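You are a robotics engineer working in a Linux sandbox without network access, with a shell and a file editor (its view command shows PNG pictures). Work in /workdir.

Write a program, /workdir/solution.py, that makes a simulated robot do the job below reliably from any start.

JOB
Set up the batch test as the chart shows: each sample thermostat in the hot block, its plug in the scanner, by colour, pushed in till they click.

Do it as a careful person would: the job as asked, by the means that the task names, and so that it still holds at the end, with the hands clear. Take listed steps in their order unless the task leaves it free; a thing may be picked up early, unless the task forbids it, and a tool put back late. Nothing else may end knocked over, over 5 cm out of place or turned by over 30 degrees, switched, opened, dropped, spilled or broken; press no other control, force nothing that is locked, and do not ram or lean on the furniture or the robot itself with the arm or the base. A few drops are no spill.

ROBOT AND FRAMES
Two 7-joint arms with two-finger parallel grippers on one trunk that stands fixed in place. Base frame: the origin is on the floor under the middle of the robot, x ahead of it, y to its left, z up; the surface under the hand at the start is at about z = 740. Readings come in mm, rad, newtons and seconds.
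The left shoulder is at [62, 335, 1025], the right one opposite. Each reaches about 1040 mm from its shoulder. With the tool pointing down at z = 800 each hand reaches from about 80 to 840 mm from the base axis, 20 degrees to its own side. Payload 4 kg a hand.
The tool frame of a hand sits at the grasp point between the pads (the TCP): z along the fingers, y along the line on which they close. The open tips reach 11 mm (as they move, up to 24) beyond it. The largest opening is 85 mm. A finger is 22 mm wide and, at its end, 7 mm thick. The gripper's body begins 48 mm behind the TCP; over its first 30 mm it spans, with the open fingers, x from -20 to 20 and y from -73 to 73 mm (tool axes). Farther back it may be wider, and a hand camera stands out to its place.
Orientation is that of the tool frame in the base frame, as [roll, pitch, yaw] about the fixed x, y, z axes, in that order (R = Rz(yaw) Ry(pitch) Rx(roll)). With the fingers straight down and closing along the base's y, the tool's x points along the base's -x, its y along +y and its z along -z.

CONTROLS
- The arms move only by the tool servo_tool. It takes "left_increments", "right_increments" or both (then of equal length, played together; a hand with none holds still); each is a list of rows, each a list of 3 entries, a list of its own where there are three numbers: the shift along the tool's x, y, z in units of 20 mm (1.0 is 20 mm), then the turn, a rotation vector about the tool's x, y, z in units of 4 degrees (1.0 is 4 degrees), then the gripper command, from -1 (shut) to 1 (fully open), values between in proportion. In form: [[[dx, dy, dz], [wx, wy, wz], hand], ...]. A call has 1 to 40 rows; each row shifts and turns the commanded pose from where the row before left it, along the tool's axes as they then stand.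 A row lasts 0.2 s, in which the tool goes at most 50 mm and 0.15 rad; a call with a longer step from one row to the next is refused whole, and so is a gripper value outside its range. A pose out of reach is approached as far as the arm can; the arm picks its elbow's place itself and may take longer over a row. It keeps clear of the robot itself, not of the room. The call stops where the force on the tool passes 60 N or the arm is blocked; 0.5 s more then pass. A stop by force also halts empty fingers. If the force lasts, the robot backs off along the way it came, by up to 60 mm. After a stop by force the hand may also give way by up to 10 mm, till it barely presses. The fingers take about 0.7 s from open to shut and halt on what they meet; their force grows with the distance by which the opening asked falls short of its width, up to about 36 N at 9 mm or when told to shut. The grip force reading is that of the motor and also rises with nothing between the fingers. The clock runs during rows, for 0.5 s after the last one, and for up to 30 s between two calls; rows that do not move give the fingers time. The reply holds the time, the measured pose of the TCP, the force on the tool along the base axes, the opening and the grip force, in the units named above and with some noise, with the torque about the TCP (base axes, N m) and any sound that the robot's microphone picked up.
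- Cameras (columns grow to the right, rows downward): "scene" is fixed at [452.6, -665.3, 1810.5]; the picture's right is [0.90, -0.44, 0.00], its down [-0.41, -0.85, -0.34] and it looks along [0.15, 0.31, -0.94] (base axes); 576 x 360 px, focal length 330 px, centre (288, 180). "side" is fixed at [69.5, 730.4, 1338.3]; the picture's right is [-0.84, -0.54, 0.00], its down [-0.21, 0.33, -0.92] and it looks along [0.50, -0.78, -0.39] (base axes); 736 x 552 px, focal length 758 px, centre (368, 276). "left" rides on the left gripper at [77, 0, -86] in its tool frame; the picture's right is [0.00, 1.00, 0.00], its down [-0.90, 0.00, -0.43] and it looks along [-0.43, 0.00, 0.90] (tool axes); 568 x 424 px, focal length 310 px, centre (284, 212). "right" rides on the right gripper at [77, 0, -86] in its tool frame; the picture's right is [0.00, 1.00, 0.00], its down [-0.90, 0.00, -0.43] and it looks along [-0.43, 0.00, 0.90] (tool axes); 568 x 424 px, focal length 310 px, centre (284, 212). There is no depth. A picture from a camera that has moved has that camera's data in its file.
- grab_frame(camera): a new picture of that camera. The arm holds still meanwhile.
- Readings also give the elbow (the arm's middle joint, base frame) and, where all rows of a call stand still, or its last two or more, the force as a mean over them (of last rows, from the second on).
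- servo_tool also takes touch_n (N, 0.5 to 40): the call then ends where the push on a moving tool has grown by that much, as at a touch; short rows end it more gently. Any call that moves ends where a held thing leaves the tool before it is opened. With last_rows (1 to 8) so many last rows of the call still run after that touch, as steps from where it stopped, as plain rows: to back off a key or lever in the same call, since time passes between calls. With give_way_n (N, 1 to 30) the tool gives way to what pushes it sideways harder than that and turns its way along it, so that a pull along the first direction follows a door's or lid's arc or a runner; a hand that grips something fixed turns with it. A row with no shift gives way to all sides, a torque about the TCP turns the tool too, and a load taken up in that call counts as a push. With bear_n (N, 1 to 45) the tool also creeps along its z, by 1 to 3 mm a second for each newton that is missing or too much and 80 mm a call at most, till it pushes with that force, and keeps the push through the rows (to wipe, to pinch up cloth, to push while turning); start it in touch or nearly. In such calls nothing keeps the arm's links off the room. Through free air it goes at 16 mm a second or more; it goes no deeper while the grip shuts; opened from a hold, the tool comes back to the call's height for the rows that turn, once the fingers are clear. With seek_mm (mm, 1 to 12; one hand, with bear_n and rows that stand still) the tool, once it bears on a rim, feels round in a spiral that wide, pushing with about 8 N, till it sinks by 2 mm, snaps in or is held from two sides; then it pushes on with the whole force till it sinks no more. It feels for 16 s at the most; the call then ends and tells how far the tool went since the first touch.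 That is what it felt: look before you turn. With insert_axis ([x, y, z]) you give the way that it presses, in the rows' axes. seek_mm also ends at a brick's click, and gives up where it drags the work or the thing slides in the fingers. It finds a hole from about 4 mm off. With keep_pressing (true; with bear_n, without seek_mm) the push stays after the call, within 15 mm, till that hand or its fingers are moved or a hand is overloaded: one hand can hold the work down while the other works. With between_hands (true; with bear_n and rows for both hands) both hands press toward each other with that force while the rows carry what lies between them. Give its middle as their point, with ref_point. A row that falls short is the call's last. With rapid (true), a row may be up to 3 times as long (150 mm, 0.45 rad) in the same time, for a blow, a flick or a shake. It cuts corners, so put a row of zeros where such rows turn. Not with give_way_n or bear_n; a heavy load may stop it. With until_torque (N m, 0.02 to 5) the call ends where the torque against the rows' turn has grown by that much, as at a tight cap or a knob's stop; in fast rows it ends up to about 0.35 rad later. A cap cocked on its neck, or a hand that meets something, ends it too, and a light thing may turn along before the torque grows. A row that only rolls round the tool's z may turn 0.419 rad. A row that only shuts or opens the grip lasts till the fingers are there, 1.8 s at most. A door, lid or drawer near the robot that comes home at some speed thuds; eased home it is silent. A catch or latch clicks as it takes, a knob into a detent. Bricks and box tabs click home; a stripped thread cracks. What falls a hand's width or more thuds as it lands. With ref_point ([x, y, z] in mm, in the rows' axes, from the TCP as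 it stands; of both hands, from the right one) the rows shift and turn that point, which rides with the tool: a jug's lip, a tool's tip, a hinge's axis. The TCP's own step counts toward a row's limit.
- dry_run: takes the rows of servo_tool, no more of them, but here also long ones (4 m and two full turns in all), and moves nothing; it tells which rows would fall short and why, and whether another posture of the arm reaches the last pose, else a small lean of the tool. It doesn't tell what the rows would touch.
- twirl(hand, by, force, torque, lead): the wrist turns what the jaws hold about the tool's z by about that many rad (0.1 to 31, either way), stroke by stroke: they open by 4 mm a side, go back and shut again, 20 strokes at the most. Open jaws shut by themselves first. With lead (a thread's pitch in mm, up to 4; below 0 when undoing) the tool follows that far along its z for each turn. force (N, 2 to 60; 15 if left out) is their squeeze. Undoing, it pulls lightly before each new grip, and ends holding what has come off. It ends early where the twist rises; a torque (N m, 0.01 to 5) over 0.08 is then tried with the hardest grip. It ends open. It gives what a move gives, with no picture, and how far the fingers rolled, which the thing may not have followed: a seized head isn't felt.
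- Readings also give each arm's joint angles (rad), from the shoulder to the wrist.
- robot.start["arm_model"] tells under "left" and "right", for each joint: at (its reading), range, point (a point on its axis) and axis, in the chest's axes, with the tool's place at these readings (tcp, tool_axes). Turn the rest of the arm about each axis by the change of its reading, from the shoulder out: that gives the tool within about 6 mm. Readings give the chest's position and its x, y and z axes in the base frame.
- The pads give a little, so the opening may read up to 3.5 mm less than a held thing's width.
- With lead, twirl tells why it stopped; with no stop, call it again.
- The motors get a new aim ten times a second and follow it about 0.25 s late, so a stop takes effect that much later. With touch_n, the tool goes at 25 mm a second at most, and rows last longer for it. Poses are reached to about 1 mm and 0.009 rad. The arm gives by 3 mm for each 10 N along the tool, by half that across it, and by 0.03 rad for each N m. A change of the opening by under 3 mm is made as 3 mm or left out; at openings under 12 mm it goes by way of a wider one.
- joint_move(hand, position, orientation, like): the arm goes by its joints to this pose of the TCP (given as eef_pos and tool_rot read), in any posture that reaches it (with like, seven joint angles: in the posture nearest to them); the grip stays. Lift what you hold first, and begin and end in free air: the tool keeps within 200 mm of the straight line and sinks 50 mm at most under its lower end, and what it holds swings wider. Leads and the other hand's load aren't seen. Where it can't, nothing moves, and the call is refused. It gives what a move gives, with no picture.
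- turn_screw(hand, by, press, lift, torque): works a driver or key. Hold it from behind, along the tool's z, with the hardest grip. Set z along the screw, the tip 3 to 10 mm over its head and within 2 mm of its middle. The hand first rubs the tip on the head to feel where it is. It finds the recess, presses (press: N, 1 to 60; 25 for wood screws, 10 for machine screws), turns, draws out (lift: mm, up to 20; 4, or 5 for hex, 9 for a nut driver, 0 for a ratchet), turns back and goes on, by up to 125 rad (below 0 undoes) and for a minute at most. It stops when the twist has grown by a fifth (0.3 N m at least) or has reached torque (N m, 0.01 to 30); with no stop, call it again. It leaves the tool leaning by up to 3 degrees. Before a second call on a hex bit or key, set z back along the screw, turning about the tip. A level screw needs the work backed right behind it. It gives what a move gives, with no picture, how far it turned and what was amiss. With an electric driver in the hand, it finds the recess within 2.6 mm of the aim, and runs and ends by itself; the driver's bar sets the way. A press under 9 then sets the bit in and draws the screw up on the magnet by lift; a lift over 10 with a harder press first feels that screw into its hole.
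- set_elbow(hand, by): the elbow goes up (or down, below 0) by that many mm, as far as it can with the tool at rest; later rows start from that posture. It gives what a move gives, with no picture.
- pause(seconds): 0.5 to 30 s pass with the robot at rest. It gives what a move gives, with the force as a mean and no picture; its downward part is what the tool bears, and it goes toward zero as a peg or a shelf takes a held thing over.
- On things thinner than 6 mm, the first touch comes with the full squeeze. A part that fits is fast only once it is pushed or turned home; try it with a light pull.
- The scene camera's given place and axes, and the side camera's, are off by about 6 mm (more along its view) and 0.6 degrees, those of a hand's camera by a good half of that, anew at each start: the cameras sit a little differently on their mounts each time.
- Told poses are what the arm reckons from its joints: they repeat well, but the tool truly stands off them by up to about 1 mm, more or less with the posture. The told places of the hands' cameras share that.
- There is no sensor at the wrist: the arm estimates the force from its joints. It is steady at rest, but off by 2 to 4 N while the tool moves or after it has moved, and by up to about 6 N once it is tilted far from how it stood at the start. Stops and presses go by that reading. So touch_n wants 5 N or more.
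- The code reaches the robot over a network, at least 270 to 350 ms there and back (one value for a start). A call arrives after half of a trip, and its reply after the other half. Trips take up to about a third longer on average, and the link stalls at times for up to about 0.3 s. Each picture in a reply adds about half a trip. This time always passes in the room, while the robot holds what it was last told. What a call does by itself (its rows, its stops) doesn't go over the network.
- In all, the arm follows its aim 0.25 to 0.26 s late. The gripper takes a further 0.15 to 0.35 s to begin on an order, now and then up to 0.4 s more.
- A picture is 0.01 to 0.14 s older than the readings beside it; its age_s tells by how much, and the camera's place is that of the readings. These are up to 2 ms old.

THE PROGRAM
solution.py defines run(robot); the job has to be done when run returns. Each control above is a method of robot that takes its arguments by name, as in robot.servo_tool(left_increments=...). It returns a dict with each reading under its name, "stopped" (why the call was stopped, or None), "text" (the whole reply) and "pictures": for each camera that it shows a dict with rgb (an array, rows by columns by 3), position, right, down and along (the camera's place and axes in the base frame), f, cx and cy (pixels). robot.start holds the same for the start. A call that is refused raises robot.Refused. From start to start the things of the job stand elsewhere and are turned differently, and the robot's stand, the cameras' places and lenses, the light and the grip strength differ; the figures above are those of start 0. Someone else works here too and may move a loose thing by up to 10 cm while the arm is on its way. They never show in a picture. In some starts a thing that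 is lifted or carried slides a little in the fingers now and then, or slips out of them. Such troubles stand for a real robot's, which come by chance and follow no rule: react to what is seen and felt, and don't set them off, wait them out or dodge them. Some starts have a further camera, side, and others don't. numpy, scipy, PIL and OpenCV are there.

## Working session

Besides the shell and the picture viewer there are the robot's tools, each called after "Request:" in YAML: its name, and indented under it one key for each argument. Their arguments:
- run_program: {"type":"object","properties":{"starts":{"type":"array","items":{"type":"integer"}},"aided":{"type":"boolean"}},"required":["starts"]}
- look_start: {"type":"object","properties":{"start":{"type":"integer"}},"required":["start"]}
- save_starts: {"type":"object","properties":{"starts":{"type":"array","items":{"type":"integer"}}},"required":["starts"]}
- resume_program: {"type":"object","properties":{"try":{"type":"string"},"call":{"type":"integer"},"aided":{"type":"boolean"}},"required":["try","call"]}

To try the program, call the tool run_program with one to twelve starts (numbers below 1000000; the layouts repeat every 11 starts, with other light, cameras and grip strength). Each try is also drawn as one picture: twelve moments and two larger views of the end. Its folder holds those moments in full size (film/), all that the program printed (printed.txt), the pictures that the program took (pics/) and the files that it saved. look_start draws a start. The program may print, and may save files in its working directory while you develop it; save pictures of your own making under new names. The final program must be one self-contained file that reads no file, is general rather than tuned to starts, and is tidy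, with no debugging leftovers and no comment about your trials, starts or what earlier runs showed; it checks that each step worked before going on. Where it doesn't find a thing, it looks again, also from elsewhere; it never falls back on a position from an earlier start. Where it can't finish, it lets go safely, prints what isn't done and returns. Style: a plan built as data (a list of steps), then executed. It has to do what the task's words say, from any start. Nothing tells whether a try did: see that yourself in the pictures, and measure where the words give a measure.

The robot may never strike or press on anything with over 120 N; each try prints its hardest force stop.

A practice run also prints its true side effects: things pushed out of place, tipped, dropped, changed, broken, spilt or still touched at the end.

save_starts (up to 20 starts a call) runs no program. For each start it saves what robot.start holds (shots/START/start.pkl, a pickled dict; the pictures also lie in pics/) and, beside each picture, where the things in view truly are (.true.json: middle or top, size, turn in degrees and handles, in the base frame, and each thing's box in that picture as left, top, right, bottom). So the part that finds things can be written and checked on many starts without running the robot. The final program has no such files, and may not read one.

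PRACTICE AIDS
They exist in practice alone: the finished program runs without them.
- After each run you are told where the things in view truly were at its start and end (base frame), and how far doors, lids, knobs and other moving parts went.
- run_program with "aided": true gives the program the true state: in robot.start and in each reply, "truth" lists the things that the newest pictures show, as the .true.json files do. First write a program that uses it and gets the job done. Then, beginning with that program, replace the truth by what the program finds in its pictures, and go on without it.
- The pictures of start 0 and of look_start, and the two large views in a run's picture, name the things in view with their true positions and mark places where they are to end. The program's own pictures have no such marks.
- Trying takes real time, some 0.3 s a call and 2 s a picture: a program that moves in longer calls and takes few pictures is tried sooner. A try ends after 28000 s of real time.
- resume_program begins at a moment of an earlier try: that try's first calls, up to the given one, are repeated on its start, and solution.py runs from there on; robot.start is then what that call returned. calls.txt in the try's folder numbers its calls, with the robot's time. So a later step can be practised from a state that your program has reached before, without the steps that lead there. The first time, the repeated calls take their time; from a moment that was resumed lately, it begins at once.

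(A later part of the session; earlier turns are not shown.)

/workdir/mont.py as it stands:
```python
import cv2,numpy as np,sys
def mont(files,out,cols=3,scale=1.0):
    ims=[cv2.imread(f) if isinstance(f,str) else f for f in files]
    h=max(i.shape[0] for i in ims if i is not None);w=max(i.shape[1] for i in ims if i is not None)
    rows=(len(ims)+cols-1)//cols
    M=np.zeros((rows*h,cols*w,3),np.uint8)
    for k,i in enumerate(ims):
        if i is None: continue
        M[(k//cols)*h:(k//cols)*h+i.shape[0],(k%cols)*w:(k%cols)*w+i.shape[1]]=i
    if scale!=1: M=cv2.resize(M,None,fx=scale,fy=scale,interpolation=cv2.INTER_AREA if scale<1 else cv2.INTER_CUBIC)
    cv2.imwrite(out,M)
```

```bash
cd /workdir && sed -n 290,560p src/p5_job.py
```

```text
    def pinch(self, arm, grip):
        """Shut the fingers on a cord.  One that sinks into the pads may cling to them, so it is taken anew."""
        self.shut_on(arm, grip)
        for along in (5, -5):
            if arm.opening < 0.6:
                arm.set_opening(16)
                self.come_down(arm, shifted(grip.tool, along * grip.held[:3, 0]))
                arm.set_opening(0)
                print("  pinched anew", arm.opening)  # dev

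    def let_go(self, arm, opening):
        """Open the fingers and draw them back and up."""
        arm.set_opening(opening)
        back = arm.aim @ frame((0, 0, -15))
        if arm.move(back, shifted(back, (0, 0, 60)), step=10, touch_n=9):
            self.get_clear(arm)

    def relay(self, move, take, least, most, force=10):
        """Take hold, see that the opening is between two limits, go along the move's route with at most a force, and let go."""
        arm = self.arms[move.hand]
        try:
            take(arm, move.grip)
            higher = max(arm.pose[2, 3] - move.grip.tool[2, 3] - SLIDING_PRESS, 0)         # it may lie on a cord
            way = [shifted(pose, (0, 0, higher)) for pose in carried(move.grip, move.route.poses)]
            if not least <= arm.opening < most:
                raise Trouble(f"the fingers shut to {arm.opening:.1f} mm")
            stopped = arm.move(*way[:-1], step=10, touch_n=force)
            print("  relaid", stopped, arm.opening, arm.force)  # dev
            if stopped and arm.pose[2, 3] > way[-2][2, 3] + 30:            # it is hauled as high as the cord allows
                stopped = arm.move(way[-2], step=10, touch_n=force)
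            arm.move(shifted(arm.aim, (0, 0, way[-1][2, 3] - arm.aim[2, 3])) if stopped else way[-1], step=5, touch_n=7)
            if not stopped:
                self.bench.foresee(move.name, move.route.chain)
        finally:
            self.let_go(arm, max(arm.opening + 12, 16))
            self.get_clear(arm)
            self.look_at(move.route.chain[2], 280)
        if stopped:
            raise Trouble(f"moving it to a better place: {stopped}")

    def draw(self, move):
        """Pinch the cord and pull it, so that the end trails to a free place."""
        self.relay(move, self.pinch, -np.inf, 7)

    def slide(self, move):
        """Press the shut fingers lightly on an end and take it along the bench to a free place."""
        self.relay(move, self.rest_on, -np.inf, 7, force=22)

    def shift(self, move):
        """Lift an end a little by its body and lay it in a free place."""
        self.relay(move, self.shut_on, 8, move.grip.width + 3)

    def pick_up(self, arm, name, grip):
        """Grip an end by its body.  Returns the grip as it came out."""
        self.shut_on(arm, grip)
        if not -2.7 < arm.opening - SHAPES[name[1]].width < 1.5:
            raise Trouble(f"the fingers shut to {arm.opening:.1f} mm on it")
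        aside = (inverse(arm.pose) @ grip.held)[1, 3]
        return grip._replace(tool=shifted(arm.pose, aside * arm.pose[:3, 1]))

    def carry(self, arm, name, grip, poses):
        """Lead a held end through poses, then look whether it has slid.  Returns the grip as it is now."""
        pull = min(SNAG_FORCE + 5 * (self.tried[name].count("take_home") - 1), 23)
        for part in (poses[:1], poses[1:]):
            stopped = arm.move(*carried(grip, part), step=20, turn=0.1, touch_n=pull)
            if stopped or arm.opening < 6:
                raise Trouble(f"carrying it: {stopped or 'it slipped out'}")
        scene = Scene(arm.picture().correct(self.mounts[arm.hand]), self.bench.panels["thermostat"])
        ahead, score = scene.slide_fit(name, arm.pose @ inverse(grip.tool) @ grip.held, -12, 12)
        print("  in hand", ahead, round(score, 2), arm.opening, arm.force)  # dev
        return grip._replace(held=grip.held @ frame((ahead, 0, 0))) if score > 0.1 and abs(ahead) > 1.5 else grip

    def press(self, arm, axis, home, rim):
        """Push toward the tool's pose home, in short steps that give way sideways: a step past the click,
        or till it goes no farther.  Returns how far the tool got past home (below 0: short of it)."""
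        past_click = False
        for _ in range(22):
            depth, force = axis[:3, 0] @ (arm.pose[:3, 3] - home[:3, 3]), axis[:3, :3].T @ arm.force
            print("   push", np.round(axis[:3, :3].T @ (arm.pose[:3, 3] - home[:3, 3]), 1), np.round(force, 1), arm.opening, arm.clicked)  # dev
            if past_click or depth > 3 or -force[0] > (RIM_FORCE if depth < rim else PUSH_LIMIT):
                break
            past_click = arm.clicked
            ease = np.sign(force[1:]) * np.maximum(np.abs(force[1:]) - 2, 0) / 5
            arm.move(shifted(arm.aim, axis[:3, :3] @ (3, *np.clip(ease, -1.5, 1.5))), step=2, loaded=True)
        arm.move(arm.pose, step=5, loaded=True)
        return depth

    def insert(self, arm, name, grip):
        """Push the held end into its socket, feeling for the socket if the nose meets its rim."""
        socket, nose = self.bench.socket(name), SHAPES[name[1]].nose
        home, = carried(grip, [socket @ frame((0, 0, 0.3))])
        stopped = arm.move(shifted(home, -(nose + APPROACH_GAP) * socket[:3, 0]), step=10)
        if stopped:
            raise Trouble(f"bringing it before its socket: {stopped}")
        arm.clicked = False
        arm.move(shifted(home, -(nose + 2) * socket[:3, 0]), step=3)
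        arm.move(shifted(home, -(nose - 4) * socket[:3, 0]), step=2, loaded=True)
        for seeks in range(3):
            if self.press(arm, socket, home, 2.5 - nose) > 2.5 - nose or arm.clicked:
                return
            if seeks < 2:
                arm.seek(socket[:3, 0], 4 + 2 * seeks)
        raise Trouble("its nose did not find the socket")

    def put_down(self, arm, grip):
        """Lay whatever the fingers hold on the bench, away from the panels and back toward where it came from."""
        pose = arm.pose @ inverse(grip.tool) @ grip.held
        point, height = self.bench.point(pose), pose[2, 3] - BENCH_HEIGHT
        if arm.opening > 6 and height > 15:
            if abs(point - self.bench.point(grip.held)) < 70:
                pose, point = grip.held, self.bench.point(grip.held)
            elif point.real < 15:
                point += 1j * np.clip((self.bench.point(grip.held) - point).imag, -50, 50)
                point = complex(-120, point.imag) if off_boxes(point + 90) != point + 90 else point
            arm.move(*carried(grip, [self.bench.place(point, height, self.bench.heading(pose))]), step=15, touch_n=SNAG_FORCE)
            arm.move(shifted(arm.aim, (0, 0, 7 - height)), step=5, touch_n=7)
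        return self.bench.point(arm.pose)

    def take_home(self, move):
        """Carry an end to its socket and push it in."""
        arm, name, grip = self.arms[move.hand], move.name, move.grip
        try:
            grip = self.pick_up(arm, name, grip)
            grip = self.carry(arm, name, grip, move.route.poses[:-1])
            self.insert(arm, name, grip)
        except Trouble:
            point = self.put_down(arm, grip)
            self.let_go(arm, max(arm.opening + 8, grip.opening))
            del self.bench.ends[name]
            self.get_clear(arm)
            self.look_at(point, 280)
            raise
        if arm.clicked:
            self.pushed_home.add(name)
        self.let_go(arm, SHAPES[name[1]].width + 10)
        del self.bench.ends[name]
        self.bench.plugged.add(name)
        self.bench.foresee(name, move.route.chain)

    def push_from_behind(self, name, depth):
        """Shut the fingers round the boot of an end that stands in its socket, and push on the back of its body.

        The flatter the fingers lie, the harder the wrist can push."""
        socket, shape = self.bench.socket(name), SHAPES[name[1]]
        for tilt, hand in itertools.product(np.radians((50, 40, 30, 20)), self.hands()):
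            home = fingers_at(socket, -shape.length, -1 - 22 * np.sin(tilt), tilt, 6)
            start = shifted(home, (depth - 2.5) * socket[:3, 0])
            if in_reach(hand, [shifted(start, (0, 0, HOVER)), start, shifted(home, 15 * socket[:3, 0])]):
                self.calibrate(hand)
                arm = self.travel(hand, shifted(start, (0, 0, HOVER)))
                arm.clicked = False
                arm.set_opening(26)
                if not (arm.move(shifted(start, (0, 0, 25)), step=15) or arm.move(start, step=4, touch_n=8)):
                    arm.set_opening(4)
                    if self.press(arm, socket, home, -99) > -3 or arm.clicked:
                        self.pushed_home.add(name)
                self.let_go(arm, 24)
                return
        raise Trouble("no hand can get behind it")

    # ------------------------------------------------------------------ the steps for a lead

    def perform(self, move):
        self.tried[move.name].append(move.action)
        getattr(self, move.action)(move)

    def connect(self, colour):
        """Size up a lead; returns the steps for the end that is to go next, and for the rest of the lead."""
        bench, again, self.next_lead = self.bench, [Step("connect", (colour,))], colour
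        names = [(colour, kind) for kind in KINDS if (colour, kind) not in self.begun]
        for name in names:
            self.search(name)
        if all(bench.pose_of((colour, kind)) is None for kind in KINDS):
            raise Trouble("the lead is nowhere to be seen")
        self.examine(names[0])
        pins = {name: bench.pinning(name) for name in names}
        unpinned = [name for name in names if not pins[name]]
        print(" pins", pins, self.waits[colour])  # dev
        if any(pins.values()) and self.waits[colour] < (1 if unpinned else 2):         # the lead on top goes first
            self.waits[colour] += 1
            self.next_lead = min(set().union(*pins.values()))
            return again
        for name in names if len(names) > 1 else ():
            move = bench.next_move(name, self.hands(), self.tried[name])
            if move is not None and move.action in ("slide", "draw") and self.tried[name].count("free") < 4:
                self.tried[name].append("free")
                return [Step("free", (name,))] + again
        name = min(unpinned or names, key=lambda name: bench.awkwardness(name, self.hands()))
        self.begun.add(name)
        return [Step("plug_in", (name,))] + again * (len(names) > 1)

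    def free(self, name):
        """Bring an end within grasp while the other one is still loose, if a closer look bears out the need."""
        move = self.line_up(name)
        if move.action in DETOURS:
            self.perform(move)

    def plug_in(self, name):
        """Get one end into its socket, so that it is heard to click and seen to be home."""
        for _ in range(4):
            if name not in self.bench.plugged:
                self.perform(self.line_up(name))
        if name not in self.bench.plugged:
            raise Trouble("it could not be brought to where a hand can take it")
        for pushes in range(3):
            depth = self.depth(name)
            if depth is None:
                self.bench.plugged.remove(name)
                self.pushed_home.discard(name)
                raise Trouble("it did not stay in its socket")
            if name in self.pushed_home and depth > SEATED - 0.5 * pushes:
                self.done.add(name)
                return
            if pushes < 2:
                self.push_from_behind(name, depth)
        raise Trouble("it does not go home")

    def inspect(self):
        """See that every end is home; returns the steps that put the others right."""
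        for kind in KINDS:
            for colour, depth in self.depths(kind, COLOURS).items():
                if (colour, kind) in self.done and (depth is None or depth < SEATED):
                    print("INSPECT", colour, kind, depth)  # dev
                    self.done.remove((colour, kind))
                    self.pushed_home.discard((colour, kind))
        return [Step("plug_in", (name,)) for name in NAMES if name not in self.done]


# ----------------------------------------------------------------------------- the plan

Step = namedtuple("Step", "action arguments failures", defaults=((), 0))
ATTEMPTS = 3


def make_plan():
    return ([Step("find_boxes"), Step("survey")]
            + [Step("connect", (colour,)) for colour in COLOURS]
            + [Step("inspect"), Step("inspect"), Step("stand_clear")])


def take_next(plan, job):
    """The next step.  The leads may be connected in any order, so the one that suits best goes first."""
    leads = list(itertools.takewhile(lambda step: step.action == "connect", plan))
    leads = [step for step in leads if step.arguments == (job.next_lead,)] or leads
    step = min(leads, key=lambda step: job.bench.untimeliness(*step.arguments)) if len(leads) > 1 else (leads or plan)[0]
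    print(" order", step, [(s.arguments[0][0], round(float(job.bench.untimeliness(*s.arguments)), 2)) for s in leads if len(leads) > 1])  # dev
    plan.remove(step)
    return step


def run(robot):
    job, plan = Job(robot), make_plan()
    while plan:
        step = take_next(plan, job)
        try:
            plan[:0] = getattr(job, step.action)(*step.arguments) or []
        except (Trouble, robot.Refused) as trouble:
            print(f"{step.action} {' '.join(np.ravel(step.arguments))}: {trouble}")
            if step.failures + 1 < ATTEMPTS:
                plan.insert(0, step._replace(failures=step.failures + 1))
            elif step.action == "find_boxes":
                plan = plan[-1:]
    missing = [" ".join(name) for name in NAMES if name not in job.done]
    print("Not done: " + ", ".join(missing) if missing else "All twelve ends are plugged in.")
```

```bash
cd /workdir && python lg.py 032_start71 418 462 | cut -c1-220; sed -n 255,300p src/p4_bench.py
```

```text
418 dry_run plug_in/line_up/can_follow
419 dry_run plug_in/line_up/can_follow
420 r shut_on/set_opening/move (118.1-500.7j) z 852.8 low 86.9 hd -39 tilt 20 op 32.4 [ 1.5 -1.5  1.9]  
421 r shut_on/come_down/move (118-500.2j) z 783.6 low 17.7 hd -39 tilt 20 op 32.4 [ 0.9 -1.1  2.5]  
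422 r shut_on/come_down/move (118.4-500.3j) z 767.4 low 1.5 hd -39 tilt 20 op 32.4 [ 0.9 -0.3  3.9]  
423 r shut_on/set_opening/move (118.3-500.2j) z 767.3 low 0.6 hd -39 tilt 20 op 18.0 [1.1 0.  3.8]  
424 r take_home/carry/move (117.4-500.2j) z 824.2 low 57.5 hd -38 tilt 20 op 18.0 [ 1.3 -0.6  0.4]  
425 r take_home/carry/move (-85.7-21.8j) z 856.7 low 90.0 hd -0 tilt 20 op 18.0 [0.6 0.3 3.5]  
426 r take_home/carry/move (-72.6-21.6j) z 823.7 low 57.0 hd -0 tilt 20 op 18.0 [ 0.2 -0.1  2.6]  
427 grab_frame take_home/carry/picture
428 r take_home/insert/move (-41.6-21.1j) z 806.5 low 39.8 hd -0 tilt 20 op 18.0 [-0.2 -0.9  2.1]  
429 r take_home/insert/move (-35.9-20.8j) z 807.1 low 40.4 hd -0 tilt 20 op 18.0 [0.1 0.3 1.7]  
430 r take_home/insert/move (-33.9-20.8j) z 807.4 low 40.7 hd 0 tilt 20 op 18.0 [-5.6 -1.3  4. ]  
431 r insert/press/move (-33.7-20.8j) z 807.3 low 40.6 hd 0 tilt 20 op 18.0 [-9.7 -0.8  3.4]  
432 r insert/press/move (-33.5-20.9j) z 807.5 low 40.8 hd 0 tilt 19 op 18.0 [-14.9  -2.7   5.6]  
433 r insert/press/move (-33.6-20.9j) z 807.6 low 40.8 hd 1 tilt 19 op 18.0 [-1.  -0.3  2.5]  
434 r take_home/insert/seek (-16.5-24.6j) z 812.1 low 45.3 hd 1 tilt 16 op 18.0 [-0.4 -0.1  0.1] stopped in row 3 (right hand): it sank and bears again, or i 
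435 r insert/press/move (-16.5-24.5j) z 812.0 low 45.2 hd 1 tilt 16 op 18.0 [-0.4 -0.   0.4]  
436 r let_go/set_opening/move (-16.5-24.5j) z 812.1 low 45.5 hd 1 tilt 16 op 28.0 [-0.1 -0.1  0.4]  
437 r take_home/let_go/move (-20.8-23.7j) z 886.7 low 120.2 hd 1 tilt 16 op 28.0 [ 0.1  0.7 -1. ]  
438 dry_run travel/fly/can_follow
439 r travel/fly/move (-81-20.8j) z 863.6 low 108.3 hd 0 tilt 30 op 85.2 [ 0.1 -0.4  3.2]  
440 grab_frame picture_of/picture_from/picture
441 dry_run travel/fly/can_follow
442 r travel/fly/move (-75.5-46.6j) z 863.8 low 108.7 hd 23 tilt 30 op 85.2 [0.3 1.5 1.5]  
443 grab_frame picture_of/picture_from/picture
444 dry_run travel/fly/can_follow
445 r travel/fly/move (78.4-514.1j) z 882.0 low 127.7 hd -0 tilt 20 op 85.2 [1.  0.  2.7]  
446 grab_frame picture_of/picture_from/picture
447 dry_run travel/fly/can_follow
448 r travel/fly/move (-137.9-0.5j) z 882.1 low 127.9 hd 0 tilt 20 op 85.2 [ 0.6 -0.2  2.6]  
449 grab_frame picture_of/picture_from/picture
450 dry_run travel/fly/can_follow
451 r travel/fly/move (-49.6-49.8j) z 862.4 low 91.4 hd 135 tilt 30 op 85.2 [0.6 0.6 2.8]  
452 grab_frame confirm/picture_from/picture
453 dry_run travel/fly/can_follow
454 r travel/fly/move (-81.4-0.2j) z 864.1 low 109.0 hd -0 tilt 30 op 85.2 [ 1.2 -0.2  1.8]  
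455 grab_frame picture_of/picture_from/picture
456 dry_run travel/fly/can_follow
457 r travel/fly/move (-70.1-295j) z 869.8 low 115.0 hd 15 tilt 25 op 85.2 [0.7 0.3 2.3]  
458 grab_frame picture_of/picture_from/picture
459 dry_run travel/fly/can_follow
460 r travel/fly/move (-91.5-25.5j) z 832.2 low 77.9 hd -0 tilt 20 op 85.2 [ 1.3 -1.   1.9]  
461 grab_frame picture_of/picture_from/picture
462 dry_run travel/fly/can_follow
        shape, covered, options = SHAPES[end.name[1]], bool(self.covering(end)), []
        swings = (0, 20, -20, 40, -40) if end.name[1] == "plug" else (0, 20, -20)      # a wide body would not turn square
        for swing, tilt, gap in itertools.product(swings, range(15, 50, 5), (7, 4)):
            held = end.pose @ level_frame(-PIVOT, 0, 0, np.radians(swing)) @ frame((PIVOT, 0, 0))
            opening = 2 * (np.abs(apply(inverse(held) @ end.pose, OUTLINES[end.name[1]])[:, 1]).max() + gap)
            for rise in (0.8, 4.0) if tilt <= 25 and not swing else (0.8,):        # the higher grip passes over cords on the bench
                tool = fingers_at(held, -3, rise - shape.height / 2, np.radians(tilt), shape.width)
                cost = abs(tilt - 20) / 5 + (swing != 0) * (3 + abs(swing) / 8) + (7 - gap) / 2 + (rise > 1) * 1.5
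                if swing == 0 or tilt <= 35:
                    options.append(Grip(cost + 12 * covered, tool, opening, shape.width, held))
        return self.ranked(options, self.things_near(self.point(end.pose), end.name, False))

    def shifting_grips(self, end):
        """Ways to take an end only to move it: across from either side, or from its nose to its back."""
        shape, options = SHAPES[end.name[1]], []
        for (x, swing), tilt, gap in itertools.product(((0, 0), (-shape.length, np.pi)), (12, 25, 35, 45, 55), (7, 4)):
            tool = fingers_at(end.pose @ level_frame(x, 0, 0, swing), -3, 0.8 - shape.height / 2, np.radians(tilt), shape.width)
            options.append(Grip(tilt / 25 + (7 - gap) / 2, tool, shape.width + 2 * gap, shape.width, end.pose))
        length = shape.nose + shape.length
        for side, (tilt, front) in itertools.product((1, -1), ((12, 9), (12, 4), (25, 8), (35, 9), (0, 17))):
            middle = end.pose @ level_frame(shape.nose - length / 2, 0, 0, side * np.pi / 2)
            tool = fingers_at(middle, front, 0.8 - shape.height / 2, np.radians(tilt), length)
            options.append(Grip(tilt / 25 + abs(9 - front) / 10, tool, length + 16, length, end.pose))
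        return self.ranked(options, self.things_near(self.point(end.pose), end.name, False))

    def sliding_grips(self, end, beside=0):
        """Ways to set the shut fingers on top of an end, or beside its top; that needs little room and allows any lean."""
        tips, options = corners((-11, 11), (-7.5, 7.5), (tip_reach(0),)), []
        top = apply(end.pose, (-10, beside, SHAPES[end.name[1]].height / 2 - (1.5 if beside else SLIDING_PRESS)))
        for (tilt, aside), yaw, spin in itertools.product(((0, 0), (0, 9), (15, 0), (30, 0), (45, 0)), range(0, 360, 45), (0, 90, -90)):
            lean = self.place(0j, 0, np.radians(yaw))
            rotation = hand_down(yaw_of(lean), np.radians(tilt)) @ rot(2, np.radians(spin))
            lowest = tips[tips @ rotation[2] < (tips @ rotation[2]).min() + 0.5].mean(0)
            tool = frame(top + aside * lean[:3, 0] - rotation @ lowest, rotation)
            options.append(Grip(tilt / 8 + aside / 12 + abs(spin) / 200 + abs(self.heading(tool)) / 4, tool, 0, 0, end.pose))
        return self.ranked(options, self.things_near(self.point(end.pose), end.name, bool(beside)))

    def pinches(self, name, chain, link):
        """Ways to pinch a lead's cord at a point of its chain."""
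        along, options = np.angle(chain[link - 1] - chain[link + 1]), []
        for swing, flip, tilt in itertools.product((0, 25, -25, 50, -50), (0, 180), (10, 25, 40)):
            held = self.place(chain[link], 0, along + np.radians(swing + flip))
            cost = abs(swing) / 20 + tilt / 25 + abs(self.heading(held)) / 2
            options.append(Grip(cost, fingers_at(held, 17, -1.5, np.radians(tilt), 0), 24 + abs(swing) / 5, 0, held))
        return self.ranked(options, self.things_near(chain[link], name, True))
```

```bash
cd /workdir && cat view.py lg.py replay.py mkstate.py dev_tail.py; ls runs/032_start71/pics | tail -80 | head -40
```

```text
"""view.py RUN n n n ... [--raw] [--crop] : montage of logged pictures with detections"""
from lib import *
import pickle,sys,glob
from mont import mont
np.set_printoptions(precision=1,suppress=True,linewidth=170)
def load(run,n):
    p=pickle.load(open(glob.glob(f'runs/{run}/p{n:03d}.pkl')[0],'rb')); p['rgb']=cv2.imdecode(p['rgb'],1); return p
def log(run): return pickle.load(open(glob.glob(f'runs/{run}/log.pkl')[0],'rb'))
def picture(run,n,L=None):
    p=load(run,n); h=p['hand']; L=L or log(run)
    if h not in HANDS: return Picture(p),p
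    st=[e[4] for e in L[:n] if h+'_eef_pos' in e[4]][-1]
    pic=Picture(p,frame(st[h+'_eef_pos'],Rotation.from_euler('xyz',st[h+'_tool_rot']).as_matrix()),st[h+'_opening'])
    if 'job' in p: pic.correct(p['job']['mounts'][h])
    return pic,p
def numbers(run): return sorted(int(f.split('/')[-1][1:-4]) for f in glob.glob(f'runs/{run}/p[0-9]*.pkl'))
def draw(pic,ends,sc=None):
    im=pic.rgb[...,::-1].astype(np.uint8).copy()
    for e in ends:
        s=SHAPES[e.name[1]]
        q=pic.project(apply(e.pose,[(-s.length,-s.width/2,s.height/2),(0,-s.width/2,s.height/2),(s.nose,0,0),(0,s.width/2,s.height/2),(-s.length,s.width/2,s.height/2)]))
        cv2.polylines(im,[(q*16).astype(np.int32)],True,(255,0,255),1,cv2.LINE_AA,4)
        cv2.putText(im,'%s%s %.2f'%(e.name[0][0],e.name[1][0],e.score),tuple((q[2]+[6,6]).astype(int)),0,.4,(0,255,255))
    return im
def bench_of(p):
    b=Planner(p['job']['panels']['thermostat']); b.panels=p['job']['panels']; b.plugged=set(p['job']['plugged']); return b
PAINT=np.array([(40,40,230),(30,130,250),(40,220,240),(60,200,40),(230,110,40),(255,255,255),(40,40,40),(95,110,95)],np.uint8)
def plan(b,scale=0.75,chains=(),text='',ways=()):
    """plan view: x up, y left"""
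    im=PAINT[b.cells].transpose(1,0,2)[::-1,::-1].copy()
    k=2; im=cv2.resize(im,None,fx=k,fy=k,interpolation=cv2.INTER_NEAREST)
    def px(z):
        z=np.asarray(z); o=(PLAN_VIEW[-1,-1]-z)/CELL; return (np.stack([o.imag+.5,o.real+.5],-1)*k*16).astype(np.int32)
    def line(z,c,closed=False,t=1): cv2.polylines(im,[px(z)],closed,tuple(int(v) for v in c),t,cv2.LINE_AA,4)
    for kind in KINDS:
        bx=BOXES[kind]; o=b.point(b.panels[kind]); line(o+np.array([-1j*bx.half_width,1j*bx.half_width,bx.depth+1j*bx.half_width,bx.depth-1j*bx.half_width]),(0,0,0),True,2)
    for name in NAMES:
        pose=b.pose_of(name)
        if pose is None: continue
        s=SHAPES[name[1]]; z=b.point(pose)+np.exp(1j*b.heading(pose))*np.array([-s.length-.5j*s.width,-.5j*s.width,s.nose,.5j*s.width,-s.length+.5j*s.width])
        cv2.fillPoly(im,[px(z)],tuple(int(v) for v in PAINT[COLOURS.index(name[0])]),cv2.LINE_AA,4); line(z,(0,0,0) if name[1]=='plug' else (200,200,200),True,2)
    for c,ch in chains:
        for q in px(ch): cv2.circle(im,tuple(int(v) for v in q),3*16,tuple(int(v) for v in PAINT[COLOURS.index(c)]),1,cv2.LINE_AA,4)
    for w in ways: line(w,(255,0,255),False,1)
    im=cv2.resize(im,None,fx=scale/2*1,fy=scale/2*1,interpolation=cv2.INTER_AREA)
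    cv2.putText(im,text,(5,14),0,.45,(255,255,255)); return im
if __name__=='__main__':
    run=sys.argv[1]; out=[]; L=log(run)
    for n in [int(a) for a in sys.argv[2:] if a.isdigit()]:
        pic,p=picture(run,n,L)
        if '--raw' in sys.argv: im=pic.rgb[...,::-1].astype(np.uint8).copy()
        else:
            b=bench_of(p); b.note(pic); im=draw(pic,b.ends.values())
        if '--crop' in sys.argv: im=cv2.resize(im[130:342,142:426],None,fx=2,fy=2,interpolation=cv2.INTER_CUBIC)
        cv2.putText(im,'%d %s'%(n,p['names'][1]),(5,15),0,.5,(255,255,255)); out.append(im)
    mont(out,'v/a.png',3 if len(out)!=4 else 2)
"""lg.py RUN from to : calls with readings in panel coordinates"""
from view import *
run=sys.argv[1]; L=log(run); a,b=int(sys.argv[2]),int(sys.argv[3])
n=max(k for k in numbers(run) if k<=max(b,numbers(run)[12])); B=bench_of(load(run,n))
for e in L[a-1:b]:
    n,name,names,k,r=e
    if name in('dry_run','grab_frame'): print(n,name,'/'.join(names[-3:])); continue
    h=k.get('hand') or ('left' if 'left_increments' in k else 'right')
    P=frame(r[h+'_eef_pos'],Rotation.from_euler('xyz',r[h+'_tool_rot']).as_matrix()); o=r[h+'_opening']
    tip=apply(P,corners((-11,11),(-o/2,o/2),(tip_reach(o),)))
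    print(n,h[0],'/'.join(names[-3:]),np.round(B.point(P),1),'z %.1f low %.1f'%(P[2,3],tip[:,2].min()-740),'hd %.0f tilt %.0f'%(np.degrees(B.heading(P)),np.degrees(np.arccos(-P[2,2]))),'op',o,np.round(B.panels['plug'][:3,:3].T@r[h+'_wrist_force'],1),str(r['stopped'])[:60] if r['stopped'] else '',r.get('heard') or '')
"""rebuild the bench of a run at a picture"""
from view import *
def replay(run,upto,last=14):
    L=log(run); ns=[n for n in numbers(run) if n<=upto]; b=None
    for n in ns:
        pic,p=picture(run,n,L)
        if 'job' not in p or 'calibrate' in p['names'] or 'carry' in p['names']: continue
        if b is None: b=bench_of(p)
        b.panels=p['job']['panels']; b.plugged=set(p['job']['plugged']); b.ends={k:End(*v) for k,v in p['job']['ends'].items()}
        b.note(pic)
    return b
"""mkstate.py RUN N : x_state.py rebuilds the job as it stood at picture N (for resume_program)"""
from replay import *
import base64,zlib
run,n=sys.argv[1],int(sys.argv[2]); b=replay(run,n); p=load(run,n)
def plain(a): return np.asarray(a).tolist()
state=dict(panels={k:plain(v) for k,v in b.panels.items()},mounts={k:plain(v) for k,v in p['job']['mounts'].items()},plugged=sorted(b.plugged),
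           ends={k:(plain(v.pose),float(v.score),bool(v.on_edge)) for k,v in b.ends.items()},beneath=b.beneath,cells=base64.b64encode(zlib.compress(b.cells.astype(np.int8).tobytes())).decode(),hand=p['hand'])
open('x_state.py','w').write('''
import base64 as _b64, zlib as _zlib
_STATE = %r


def _restore(self):
    s = _STATE
    b = self.bench = Planner(np.array(s["panels"]["thermostat"]))
    b.panels = {k: np.array(v) for k, v in s["panels"].items()}
    b.plugged = set(s["plugged"]); b.beneath = s["beneath"]
    b.ends = {k: End(k, np.array(v[0]), *v[1:]) for k, v in s["ends"].items()}
    b.cells = np.frombuffer(_zlib.decompress(_b64.b64decode(s["cells"])), np.int8).reshape(b.cells.shape).astype(int)
    self.mounts = {k: np.array(v) for k, v in s["mounts"].items()}
    self.calibrated = {k for k, v in self.mounts.items() if v.any()}
    self.pushed_home, self.done = set(b.plugged), set(b.plugged)
    self.working = s["hand"]; self.parked = set(HANDS) - {s["hand"]}


Job.restore = _restore
_plain_arm_init = Arm.__init__


def _arm_init(self, robot, hand):
    self.pose = parking_place(hand); self.force = np.zeros(3); self.opening = 85
    _plain_arm_init(self, robot, hand)


Arm.__init__ = _arm_init
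''' % state)
print(sorted(b.plugged),{k:np.round(b.point(e.pose)) for k,e in b.ends.items()})


# ============================================================================= development only
import pickle as _pickle, sys as _sys, traceback as _traceback
_plain_run = run


class _Logged:
    def __init__(self, robot):
        self._robot, self.start, self.Refused, self.n, self.pics, self.log = robot, robot.start, robot.Refused, 0, 0, []

    def __getattr__(self, name):
        def call(**k):
            reply = getattr(self._robot, name)(**k)
            self.n += 1
            names, f = [], _sys._getframe(1)
            while f and f.f_code.co_name != "run":
                names.append(f.f_code.co_name); f = f.f_back
            self.log.append((self.n, name, names[::-1], k, {a: b for a, b in reply.items() if a not in ("pictures", "text")}))
            hand = k.get("hand") or k.get("camera") or ("left" if "left_increments" in k else "right")
            if name == "dry_run":
                if "every row" not in reply["text"]:
                    print("   .%d dry_run" % self.n, names[1], reply["text"][:260])
            elif name == "grab_frame":
                self.pics += 1
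                pic = dict(reply["pictures"][k["camera"]]); pic["state"] = self.log[-1][4]; pic["names"] = names; pic["hand"] = hand
                job = _JOB[0]
                if job.bench is not None:
                    pic["job"] = dict(panels=job.bench.panels, mounts=job.mounts, plugged=set(job.bench.plugged), ends={a: tuple(b) for a, b in job.bench.ends.items()})
                pic["rgb"] = cv2.imencode(".png", np.asarray(pic["rgb"]))[1]
                _pickle.dump(pic, open("p%03d.pkl" % self.n, "wb"))
                print("   .%d picture" % self.n, hand, "/".join(names[::-1][:4]), reply.get("time"))
            elif reply.get("stopped") or reply.get("heard") or name == "joint_move" or "pick_up" in names[:3] and "set_opening" in names:
                print("   .%d" % self.n, name, hand, "/".join(names[::-1]), reply.get("time"), reply.get(hand + "_eef_pos"), reply.get(hand + "_opening"),
                      reply.get(hand + "_joint angles") if name == "joint_move" else reply.get(hand + "_wrist_force"), str(reply.get("stopped"))[:150], reply.get("heard"))
            return reply
        return call


_JOB = []
_plain_init = Job.__init__


def _init(self, robot):
    _JOB[:] = [self]
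    _plain_init(self, robot)


Job.__init__ = _init


def run(robot):
    np.set_printoptions(suppress=True, linewidth=200)
    logged = _Logged(robot)
    out, _sys.stdout = _sys.stdout, open("dev.txt", "w", buffering=1)
    try:
        _plain_run(logged)
    except Exception:
        print("CRASH", _traceback.format_exc())
    finally:
        _sys.stdout.close()
        _sys.stdout = out
        _pickle.dump(logged.log, open("log.pkl", "wb"))
        text = open("dev.txt").read()
        lines = [line[:110] for line in text.split("\n") if line and line[0] not in " ."]
        print("\n".join(lines[-8:]), text[text.find("CRASH"):][-500:] if "CRASH" in text else "")
506_right.json
506_right.png
509_right.json
509_right.png
512_right.json
512_right.png
515_right.json
515_right.png
519_right.json
519_right.png
522_right.json
522_right.png
525_right.json
525_right.png
528_right.json
528_right.png
531_right.json
531_right.png
534_right.json
534_right.png
537_right.json
537_right.png
541_right.json
541_right.png
544_right.json
544_right.png
547_right.json
547_right.png
550_right.json
550_right.png
553_right.json
553_right.png
556_right.json
556_right.png
559_right.json
559_right.png
563_right.json
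563_right.png
566_right.json
566_right.png
```

```bash
cd /workdir && python view.py 032_start71 417 427 440 449 452 455 --raw --crop 2>&1 | tail -3; sed -n '/\.41[0-9] /,/\.452 /p' runs/032_start71/dev.txt | cut -c1-200
```

```text
   .411 picture right plug_in/depth/depths/picture_of None
 marks 5 [283.83709362 211.25185362]
 depths plug {'green': (-0.75, 0.5)}
 order Step(action='connect', arguments=('green',), failures=0) []
 pins {('green', 'thermostat'): set()} 0
 order Step(action='plug_in', arguments=(('green', 'thermostat'),), failures=0) []
  ('green', 'thermostat') plan right take_home (145-515j) heading -6 tilt 20 opening 32 cost 0.0 route 0.05 [ 90.-520.j -75.-535.j -75. -21.j] z 130
   .414 picture right plug_in/line_up/confirm/picture_from None
  ('green', 'thermostat') plan right take_home (135-514j) heading -39 tilt 20 opening 32 cost 0.0 route 0.05 [ 82.-519.j -75.-534.j -75. -21.j] z 130
   .417 picture right plug_in/line_up/confirm/picture_from None
   .427 picture right plug_in/perform/take_home/carry None
  in hand 1.25 0.47 18.0 [ 0.1 -0.2  2.6]
   push [-12.2   0.2  -0.2] [-5.6 -1.3  4. ] 18.0 False
   push [-12.1   0.2  -0.3] [-9.7 -0.9  3.4] 18.0 False
   push [-11.9   0.1  -0.1] [-14.9  -2.7   5.6] 18.0 False
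   .434 servo_tool right plug_in/perform/take_home/insert/seek 885.9 [557.5, -443.8, 812.1] 18.0 [-0.4, 0.2, 0.1] stopped in row 3 (right hand): it sank and bears again, or is held from two sides; the
   push [ 5.2 -3.7  4.5] [-0.4 -0.1  0.1] 18.0 False
   .440 picture right plug_in/depth/depths/picture_of None
 marks 4 [283.32076651 209.55855385]
 depths thermostat {'green': (-4.5, -0.41)}
   .443 picture right plug_in/depth/depths/picture_of None
 marks 4 [283.82331761 210.13118519]
 depths thermostat {'green': (-3.5, -0.42)}
plug_in green thermostat: it did not stay in its socket
 order Step(action='plug_in', arguments=(('green', 'thermostat'),), failures=1) []
   .446 picture right plug_in/line_up/search/look_at None
   .449 picture right plug_in/line_up/search/look_at None
  ('green', 'thermostat') plan right slide (-29-31j) heading 135 tilt 30 opening 0 cost 5.5 route 14.43 [-18.-1.j] z 9
   .452 picture right plug_in/line_up/confirm/picture_from None
```

View /workdir/v/a.png

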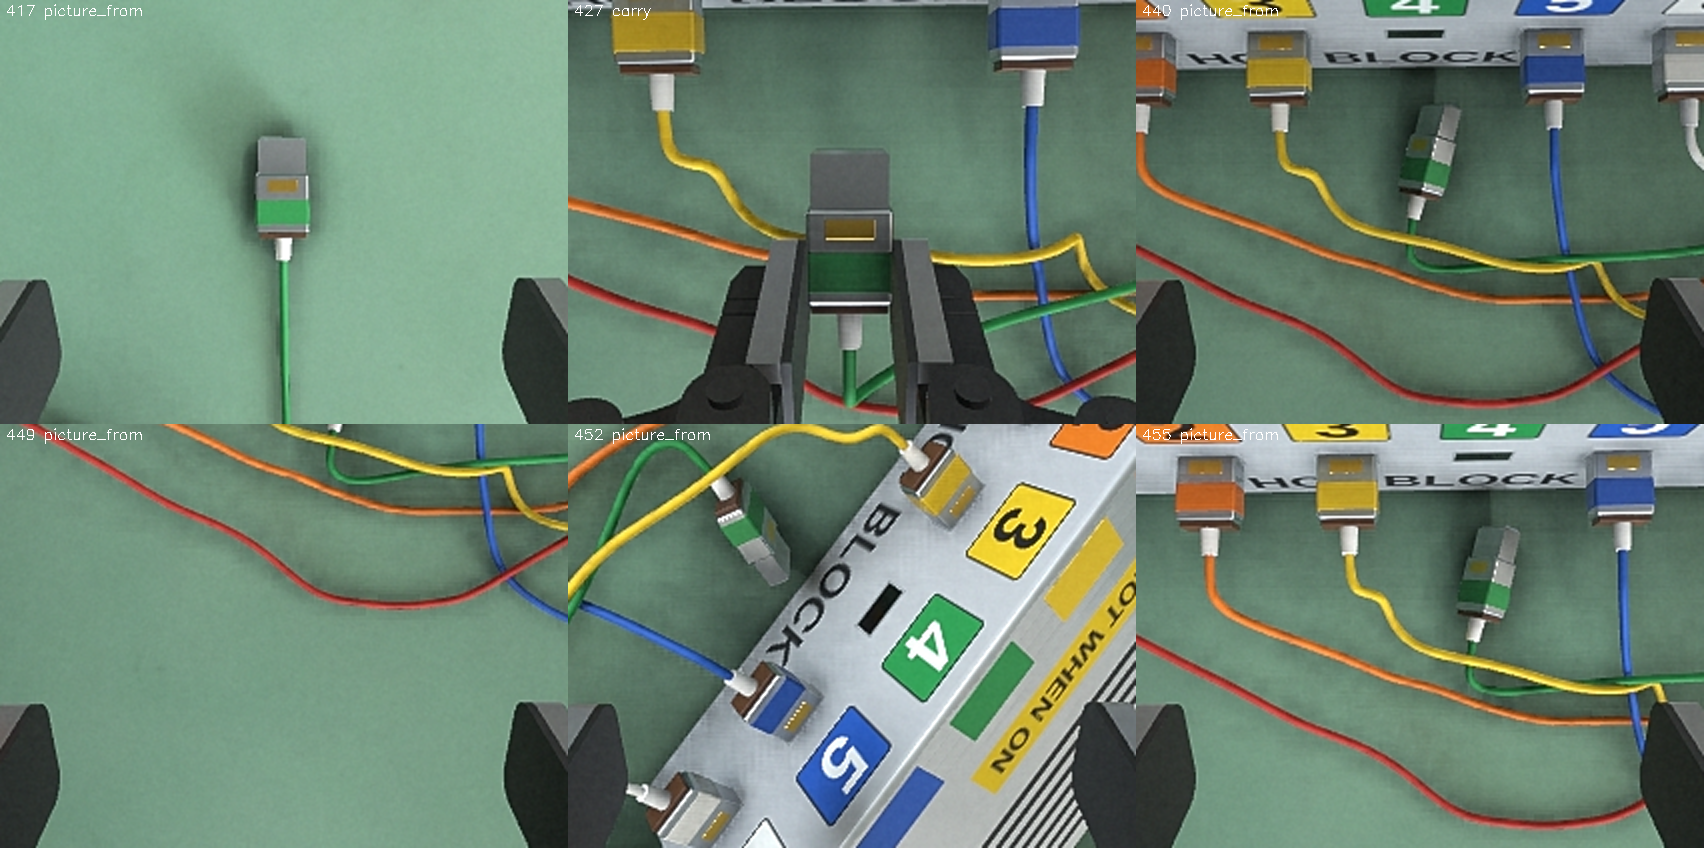

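```bash
cd /workdir && for f in runs/0{19,21,29,31,32}_start*/dev.txt; do if grep -q "insert/seek" $f; then echo "== $f"; grep -B6 -A5 "insert/seek" $f | grep "in hand\|push \|seek\|carry" | cut -c1-150 | sed 's/servo_tool//; s/plug_in.perform.take_home.//'; fi; done | head -150
```

```text
== runs/021_start35/dev.txt
   .75 picture right carry None
  in hand 1.75 0.32 18.5 [-0.2  0.3 -0.5]
   push [-11.7   0.3  -0.3] [-8.7 -5.1 -0.2] 18.5 False
   push [-11.6   0.1  -0.4] [-13.3  -5.1   0.6] 18.5 False
   push [-11.5   0.5  -0.4] [-16.7  -5.3   1.3] 18.5 False
   push [-11.3   0.3  -0.4] [-22.7  -5.8   2.5] 18.5 False
   .83  right insert/seek 148.2 [609.4, -373.4, 809.2] 18.1 [-2.1, 0.2, -2.7] stopped in row 3 (right hand): it sa
   .124 picture right carry None
  in hand 1.75 0.45 18.1 [-1.9 -1.1 -2. ]
   push [-10.7   0.2   0.5] [-5.9 -1.4 -0.8] 18.1 False
   push [-10.6   0.3   0.6] [-9.8 -1.8  0.2] 18.1 False
   push [-10.4   0.5   0.6] [-15.9  -3.7   1.1] 18.1 False
   push [-10.2   0.4   0.8] [-21.7  -3.    1.9] 18.1 False
   .132  right insert/seek 237.2 [528.7, -473.4, 813.3] 18.1 [-2.9, -1.2, -0.7] stopped in row 3 (right hand): it 
== runs/029_start48/dev.txt
   .116 picture right carry None
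  in hand 1.75 0.33 18.4 [-0.8 -1.9  0.7]
   push [-11.2  -0.   -0.3] [-5.1 -3.8  1.3] 18.4 False
   push [-11.5   0.3  -1.2] [-10.   -4.    2.2] 18.4 False
   push [-11.4   0.3  -1.1] [-14.1  -5.1   3.7] 18.4 False
   .123  right insert/seek 201.1 [692.9, 91.9, 813.8] 17.9 [-0.1, 0.1, -1.7] stopped in row 3 (right hand): it san
   push [-4.6  0.8  4.9] [-0.1  0.1 -1.7] 17.9 False
   push [-4.4  0.9  5. ] [-7.5 -2.6  1.2] 17.9 False
   push [-4.1  1.1  5.2] [-12.1  -3.7   3.2] 17.9 False
   push [-2.7  1.7  3.8] [-13.   -2.4   2.9] 17.9 False
   push [-1.1  1.3  3. ] [-15.3  -4.1   1.7] 17.9 False
== runs/029_start51/dev.txt
   .243 picture left carry None
  in hand 0.25 0.42 17.9 [-1.1  0.9 -0.6]
   push [-11.9  -0.7   0.7] [-9.4 -1.5  2.2] 17.9 False
   push [-11.6  -0.8   0.9] [-16.9  -0.5   4.6] 17.9 False
   .249  left insert/seek 409.4 [704.3, 209.9, 809.9] 17.9 [-2.2, 0.5, 0.8] stopped in row 3 (left hand): it sank 
   push [0.7 0.1 2.2] [-2.2  0.5  0.8] 17.9 True
   push [0.9 0.1 2.4] [-9.6  1.7  3.1] 17.9 True
== runs/031_start55/dev.txt
   .320 picture right carry None
  in hand 1.5 0.48 18.0 [-0.3  1.3  0.6]
   push [-13.    0.6  -0.6] [-8.2  1.1  0.8] 18.0 False
   push [-12.8   0.6  -0.7] [-14.1  -0.    3. ] 18.0 False
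   .326  right insert/seek 628.0 [706.2, -177.1, 814.3] 18.0 [-2.0, 0.5, -0.3] stopped in row 3 (right hand): it s
   push [ 4.8 -2.4  5.9] [-2.   0.5 -0.3] 18.0 False
== runs/031_start57/dev.txt
   .74 picture right carry None
  in hand 2.75 0.44 18.5 [-0.5 -0.8 -1.1]
   push [-11.4   0.9  -0.3] [-5.3 -1.5 -0.3] 18.5 False
   push [-11.3   1.5  -0.3] [-10.8  -3.2   1.1] 18.5 False
   push [-11.    1.7  -0.3] [-15.   -3.6   2.8] 17.9 False
   .81  right insert/seek 149.8 [613.5, -376.1, 808.3] 17.9 [-1.4, 0.5, -1.5] stopped in row 3 (right hand): it sa
   push [ 2.2 -0.3 -0. ] [-1.3 -0.6 -1.5] 17.9 True
   push [ 2.4 -0.2  0.1] [-6.2 -2.7 -0.3] 17.9 True
== runs/031_start59/dev.txt
   .121 picture right carry None
  in hand 2.25 0.46 18.4 [-0.5  1.  -0.8]
   push [-11.8   0.3  -0.6] [-6.8 -0.9  1. ] 18.4 False
   push [-11.7   1.1  -1.2] [-11.6  -1.4   2.1] 18.4 False
   push [-11.4   1.9  -1. ] [-16.2  -1.4   4.1] 18.0 False
   .128  right insert/seek 224.4 [695.3, 90.7, 808.3] 18.0 [-1.8, 1.3, -1.5] stopped in row 3 (right hand): it san
   push [-1.9 -1.   0. ] [-1.8  1.3 -1.5] 18.0 False
   push [-1.7 -0.8  0.2] [-9.3 -1.   1. ] 18.0 False
   push [-0.7 -0.5  0.3] [-10.8  -1.7   1.6] 18.0 False
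   push [ 1.2 -0.1 -0.2] [-12.4  -2.    1.6] 18.0 True
== runs/032_start68/dev.txt
   .78 picture right carry None
  in hand 2.0 0.33 18.5 [-3.   1.2 -0.1]
   push [-11.4   0.2   0. ] [-8.3 -2.7  0.9] 18.5 False
   push [-11.2   0.2   0. ] [-14.6  -4.6   2.2] 18.5 False
   .84  right insert/seek 155.1 [607.9, -372.8, 809.1] 17.9 [-1.4, -0.7, -0.4] stopped in row 3 (right hand): it s
   push [-3.3 -1.7 -0.1] [-0.5 -1.5 -0.4] 17.9 False
   push [-3.2 -1.7  0.1] [-6.  -2.9  1. ] 17.9 False
   push [-2.9 -1.6  0.2] [-11.3  -4.7   2. ] 17.9 False
   push [-1.7 -1.2  0.1] [-13.9  -5.1   2.4] 17.9 False
   push [ 0.2 -1.3  0.1] [-15.3  -4.9   3. ] 17.9 False
== runs/032_start70/dev.txt
   .313 picture left carry None
  in hand -0.25 0.53 18.0 [ 0.1 -1.3 -0.8]
   push [-12.4  -0.1  -1.5] [-6.9  0.7  0.5] 18.0 False
   push [-12.2  -0.2  -1.4] [-12.3   0.6   3. ] 18.0 False
   .319  left insert/seek 638.8 [699.0, 259.3, 811.3] 18.0 [-1.7, -0.5, -0.5] stopped in row 3 (left hand): it san
   push [-5.7 -0.3  4. ] [-1.7 -0.5 -0.5] 18.0 False
   push [-5.5 -0.4  4.1] [-7.6  0.2  1.6] 18.0 False
   push [-5.3 -0.4  4.1] [-13.8   0.5   4.1] 18.0 False
   push [-5.2 -0.5  4.1] [-18.6   1.6   5.7] 18.0 False
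   push [-5.1 -0.4  4.1] [-24.5   1.7   5.7] 18.0 False
== runs/032_start71/dev.txt
   .427 picture right carry None
  in hand 1.25 0.47 18.0 [ 0.1 -0.2  2.6]
   push [-12.2   0.2  -0.2] [-5.6 -1.3  4. ] 18.0 False
   push [-12.1   0.2  -0.3] [-9.7 -0.9  3.4] 18.0 False
   push [-11.9   0.1  -0.1] [-14.9  -2.7   5.6] 18.0 False
   .434  right insert/seek 885.9 [557.5, -443.8, 812.1] 18.0 [-0.4, 0.2, 0.1] stopped in row 3 (right hand): it sa
   push [ 5.2 -3.7  4.5] [-0.4 -0.1  0.1] 18.0 False
== runs/032_start75/dev.txt
   .191 picture right carry None
  in hand -3.0 -0.0 18.0 [-0.9  0.3 -1.6]
   push [-11.1   1.4  -0.7] [-4.6 -1.7  0.4] 18.0 False
   push [-10.9   2.1  -1.4] [-8.3 -2.5  0.8] 18.0 False
   push [-10.7   2.2  -1.2] [-12.9  -3.8   1.8] 18.0 False
   .198  right insert/seek 361.5 [701.8, 50.1, 811.3] 18.0 [-0.9, 0.3, -2.4] stopped in row 3 (right hand): it san
   push [-0.8  0.3  4. ] [-0.9  0.3 -2.4] 18.0 False
   push [-0.6  0.3  4.2] [-6.5 -1.6 -0.6] 18.0 False
   push [-0.3  0.6  4.2] [-12.   -3.8   1.1] 18.0 False
   push [0.7 1.  4.1] [-14.1  -3.1   0.8] 18.0 False
```

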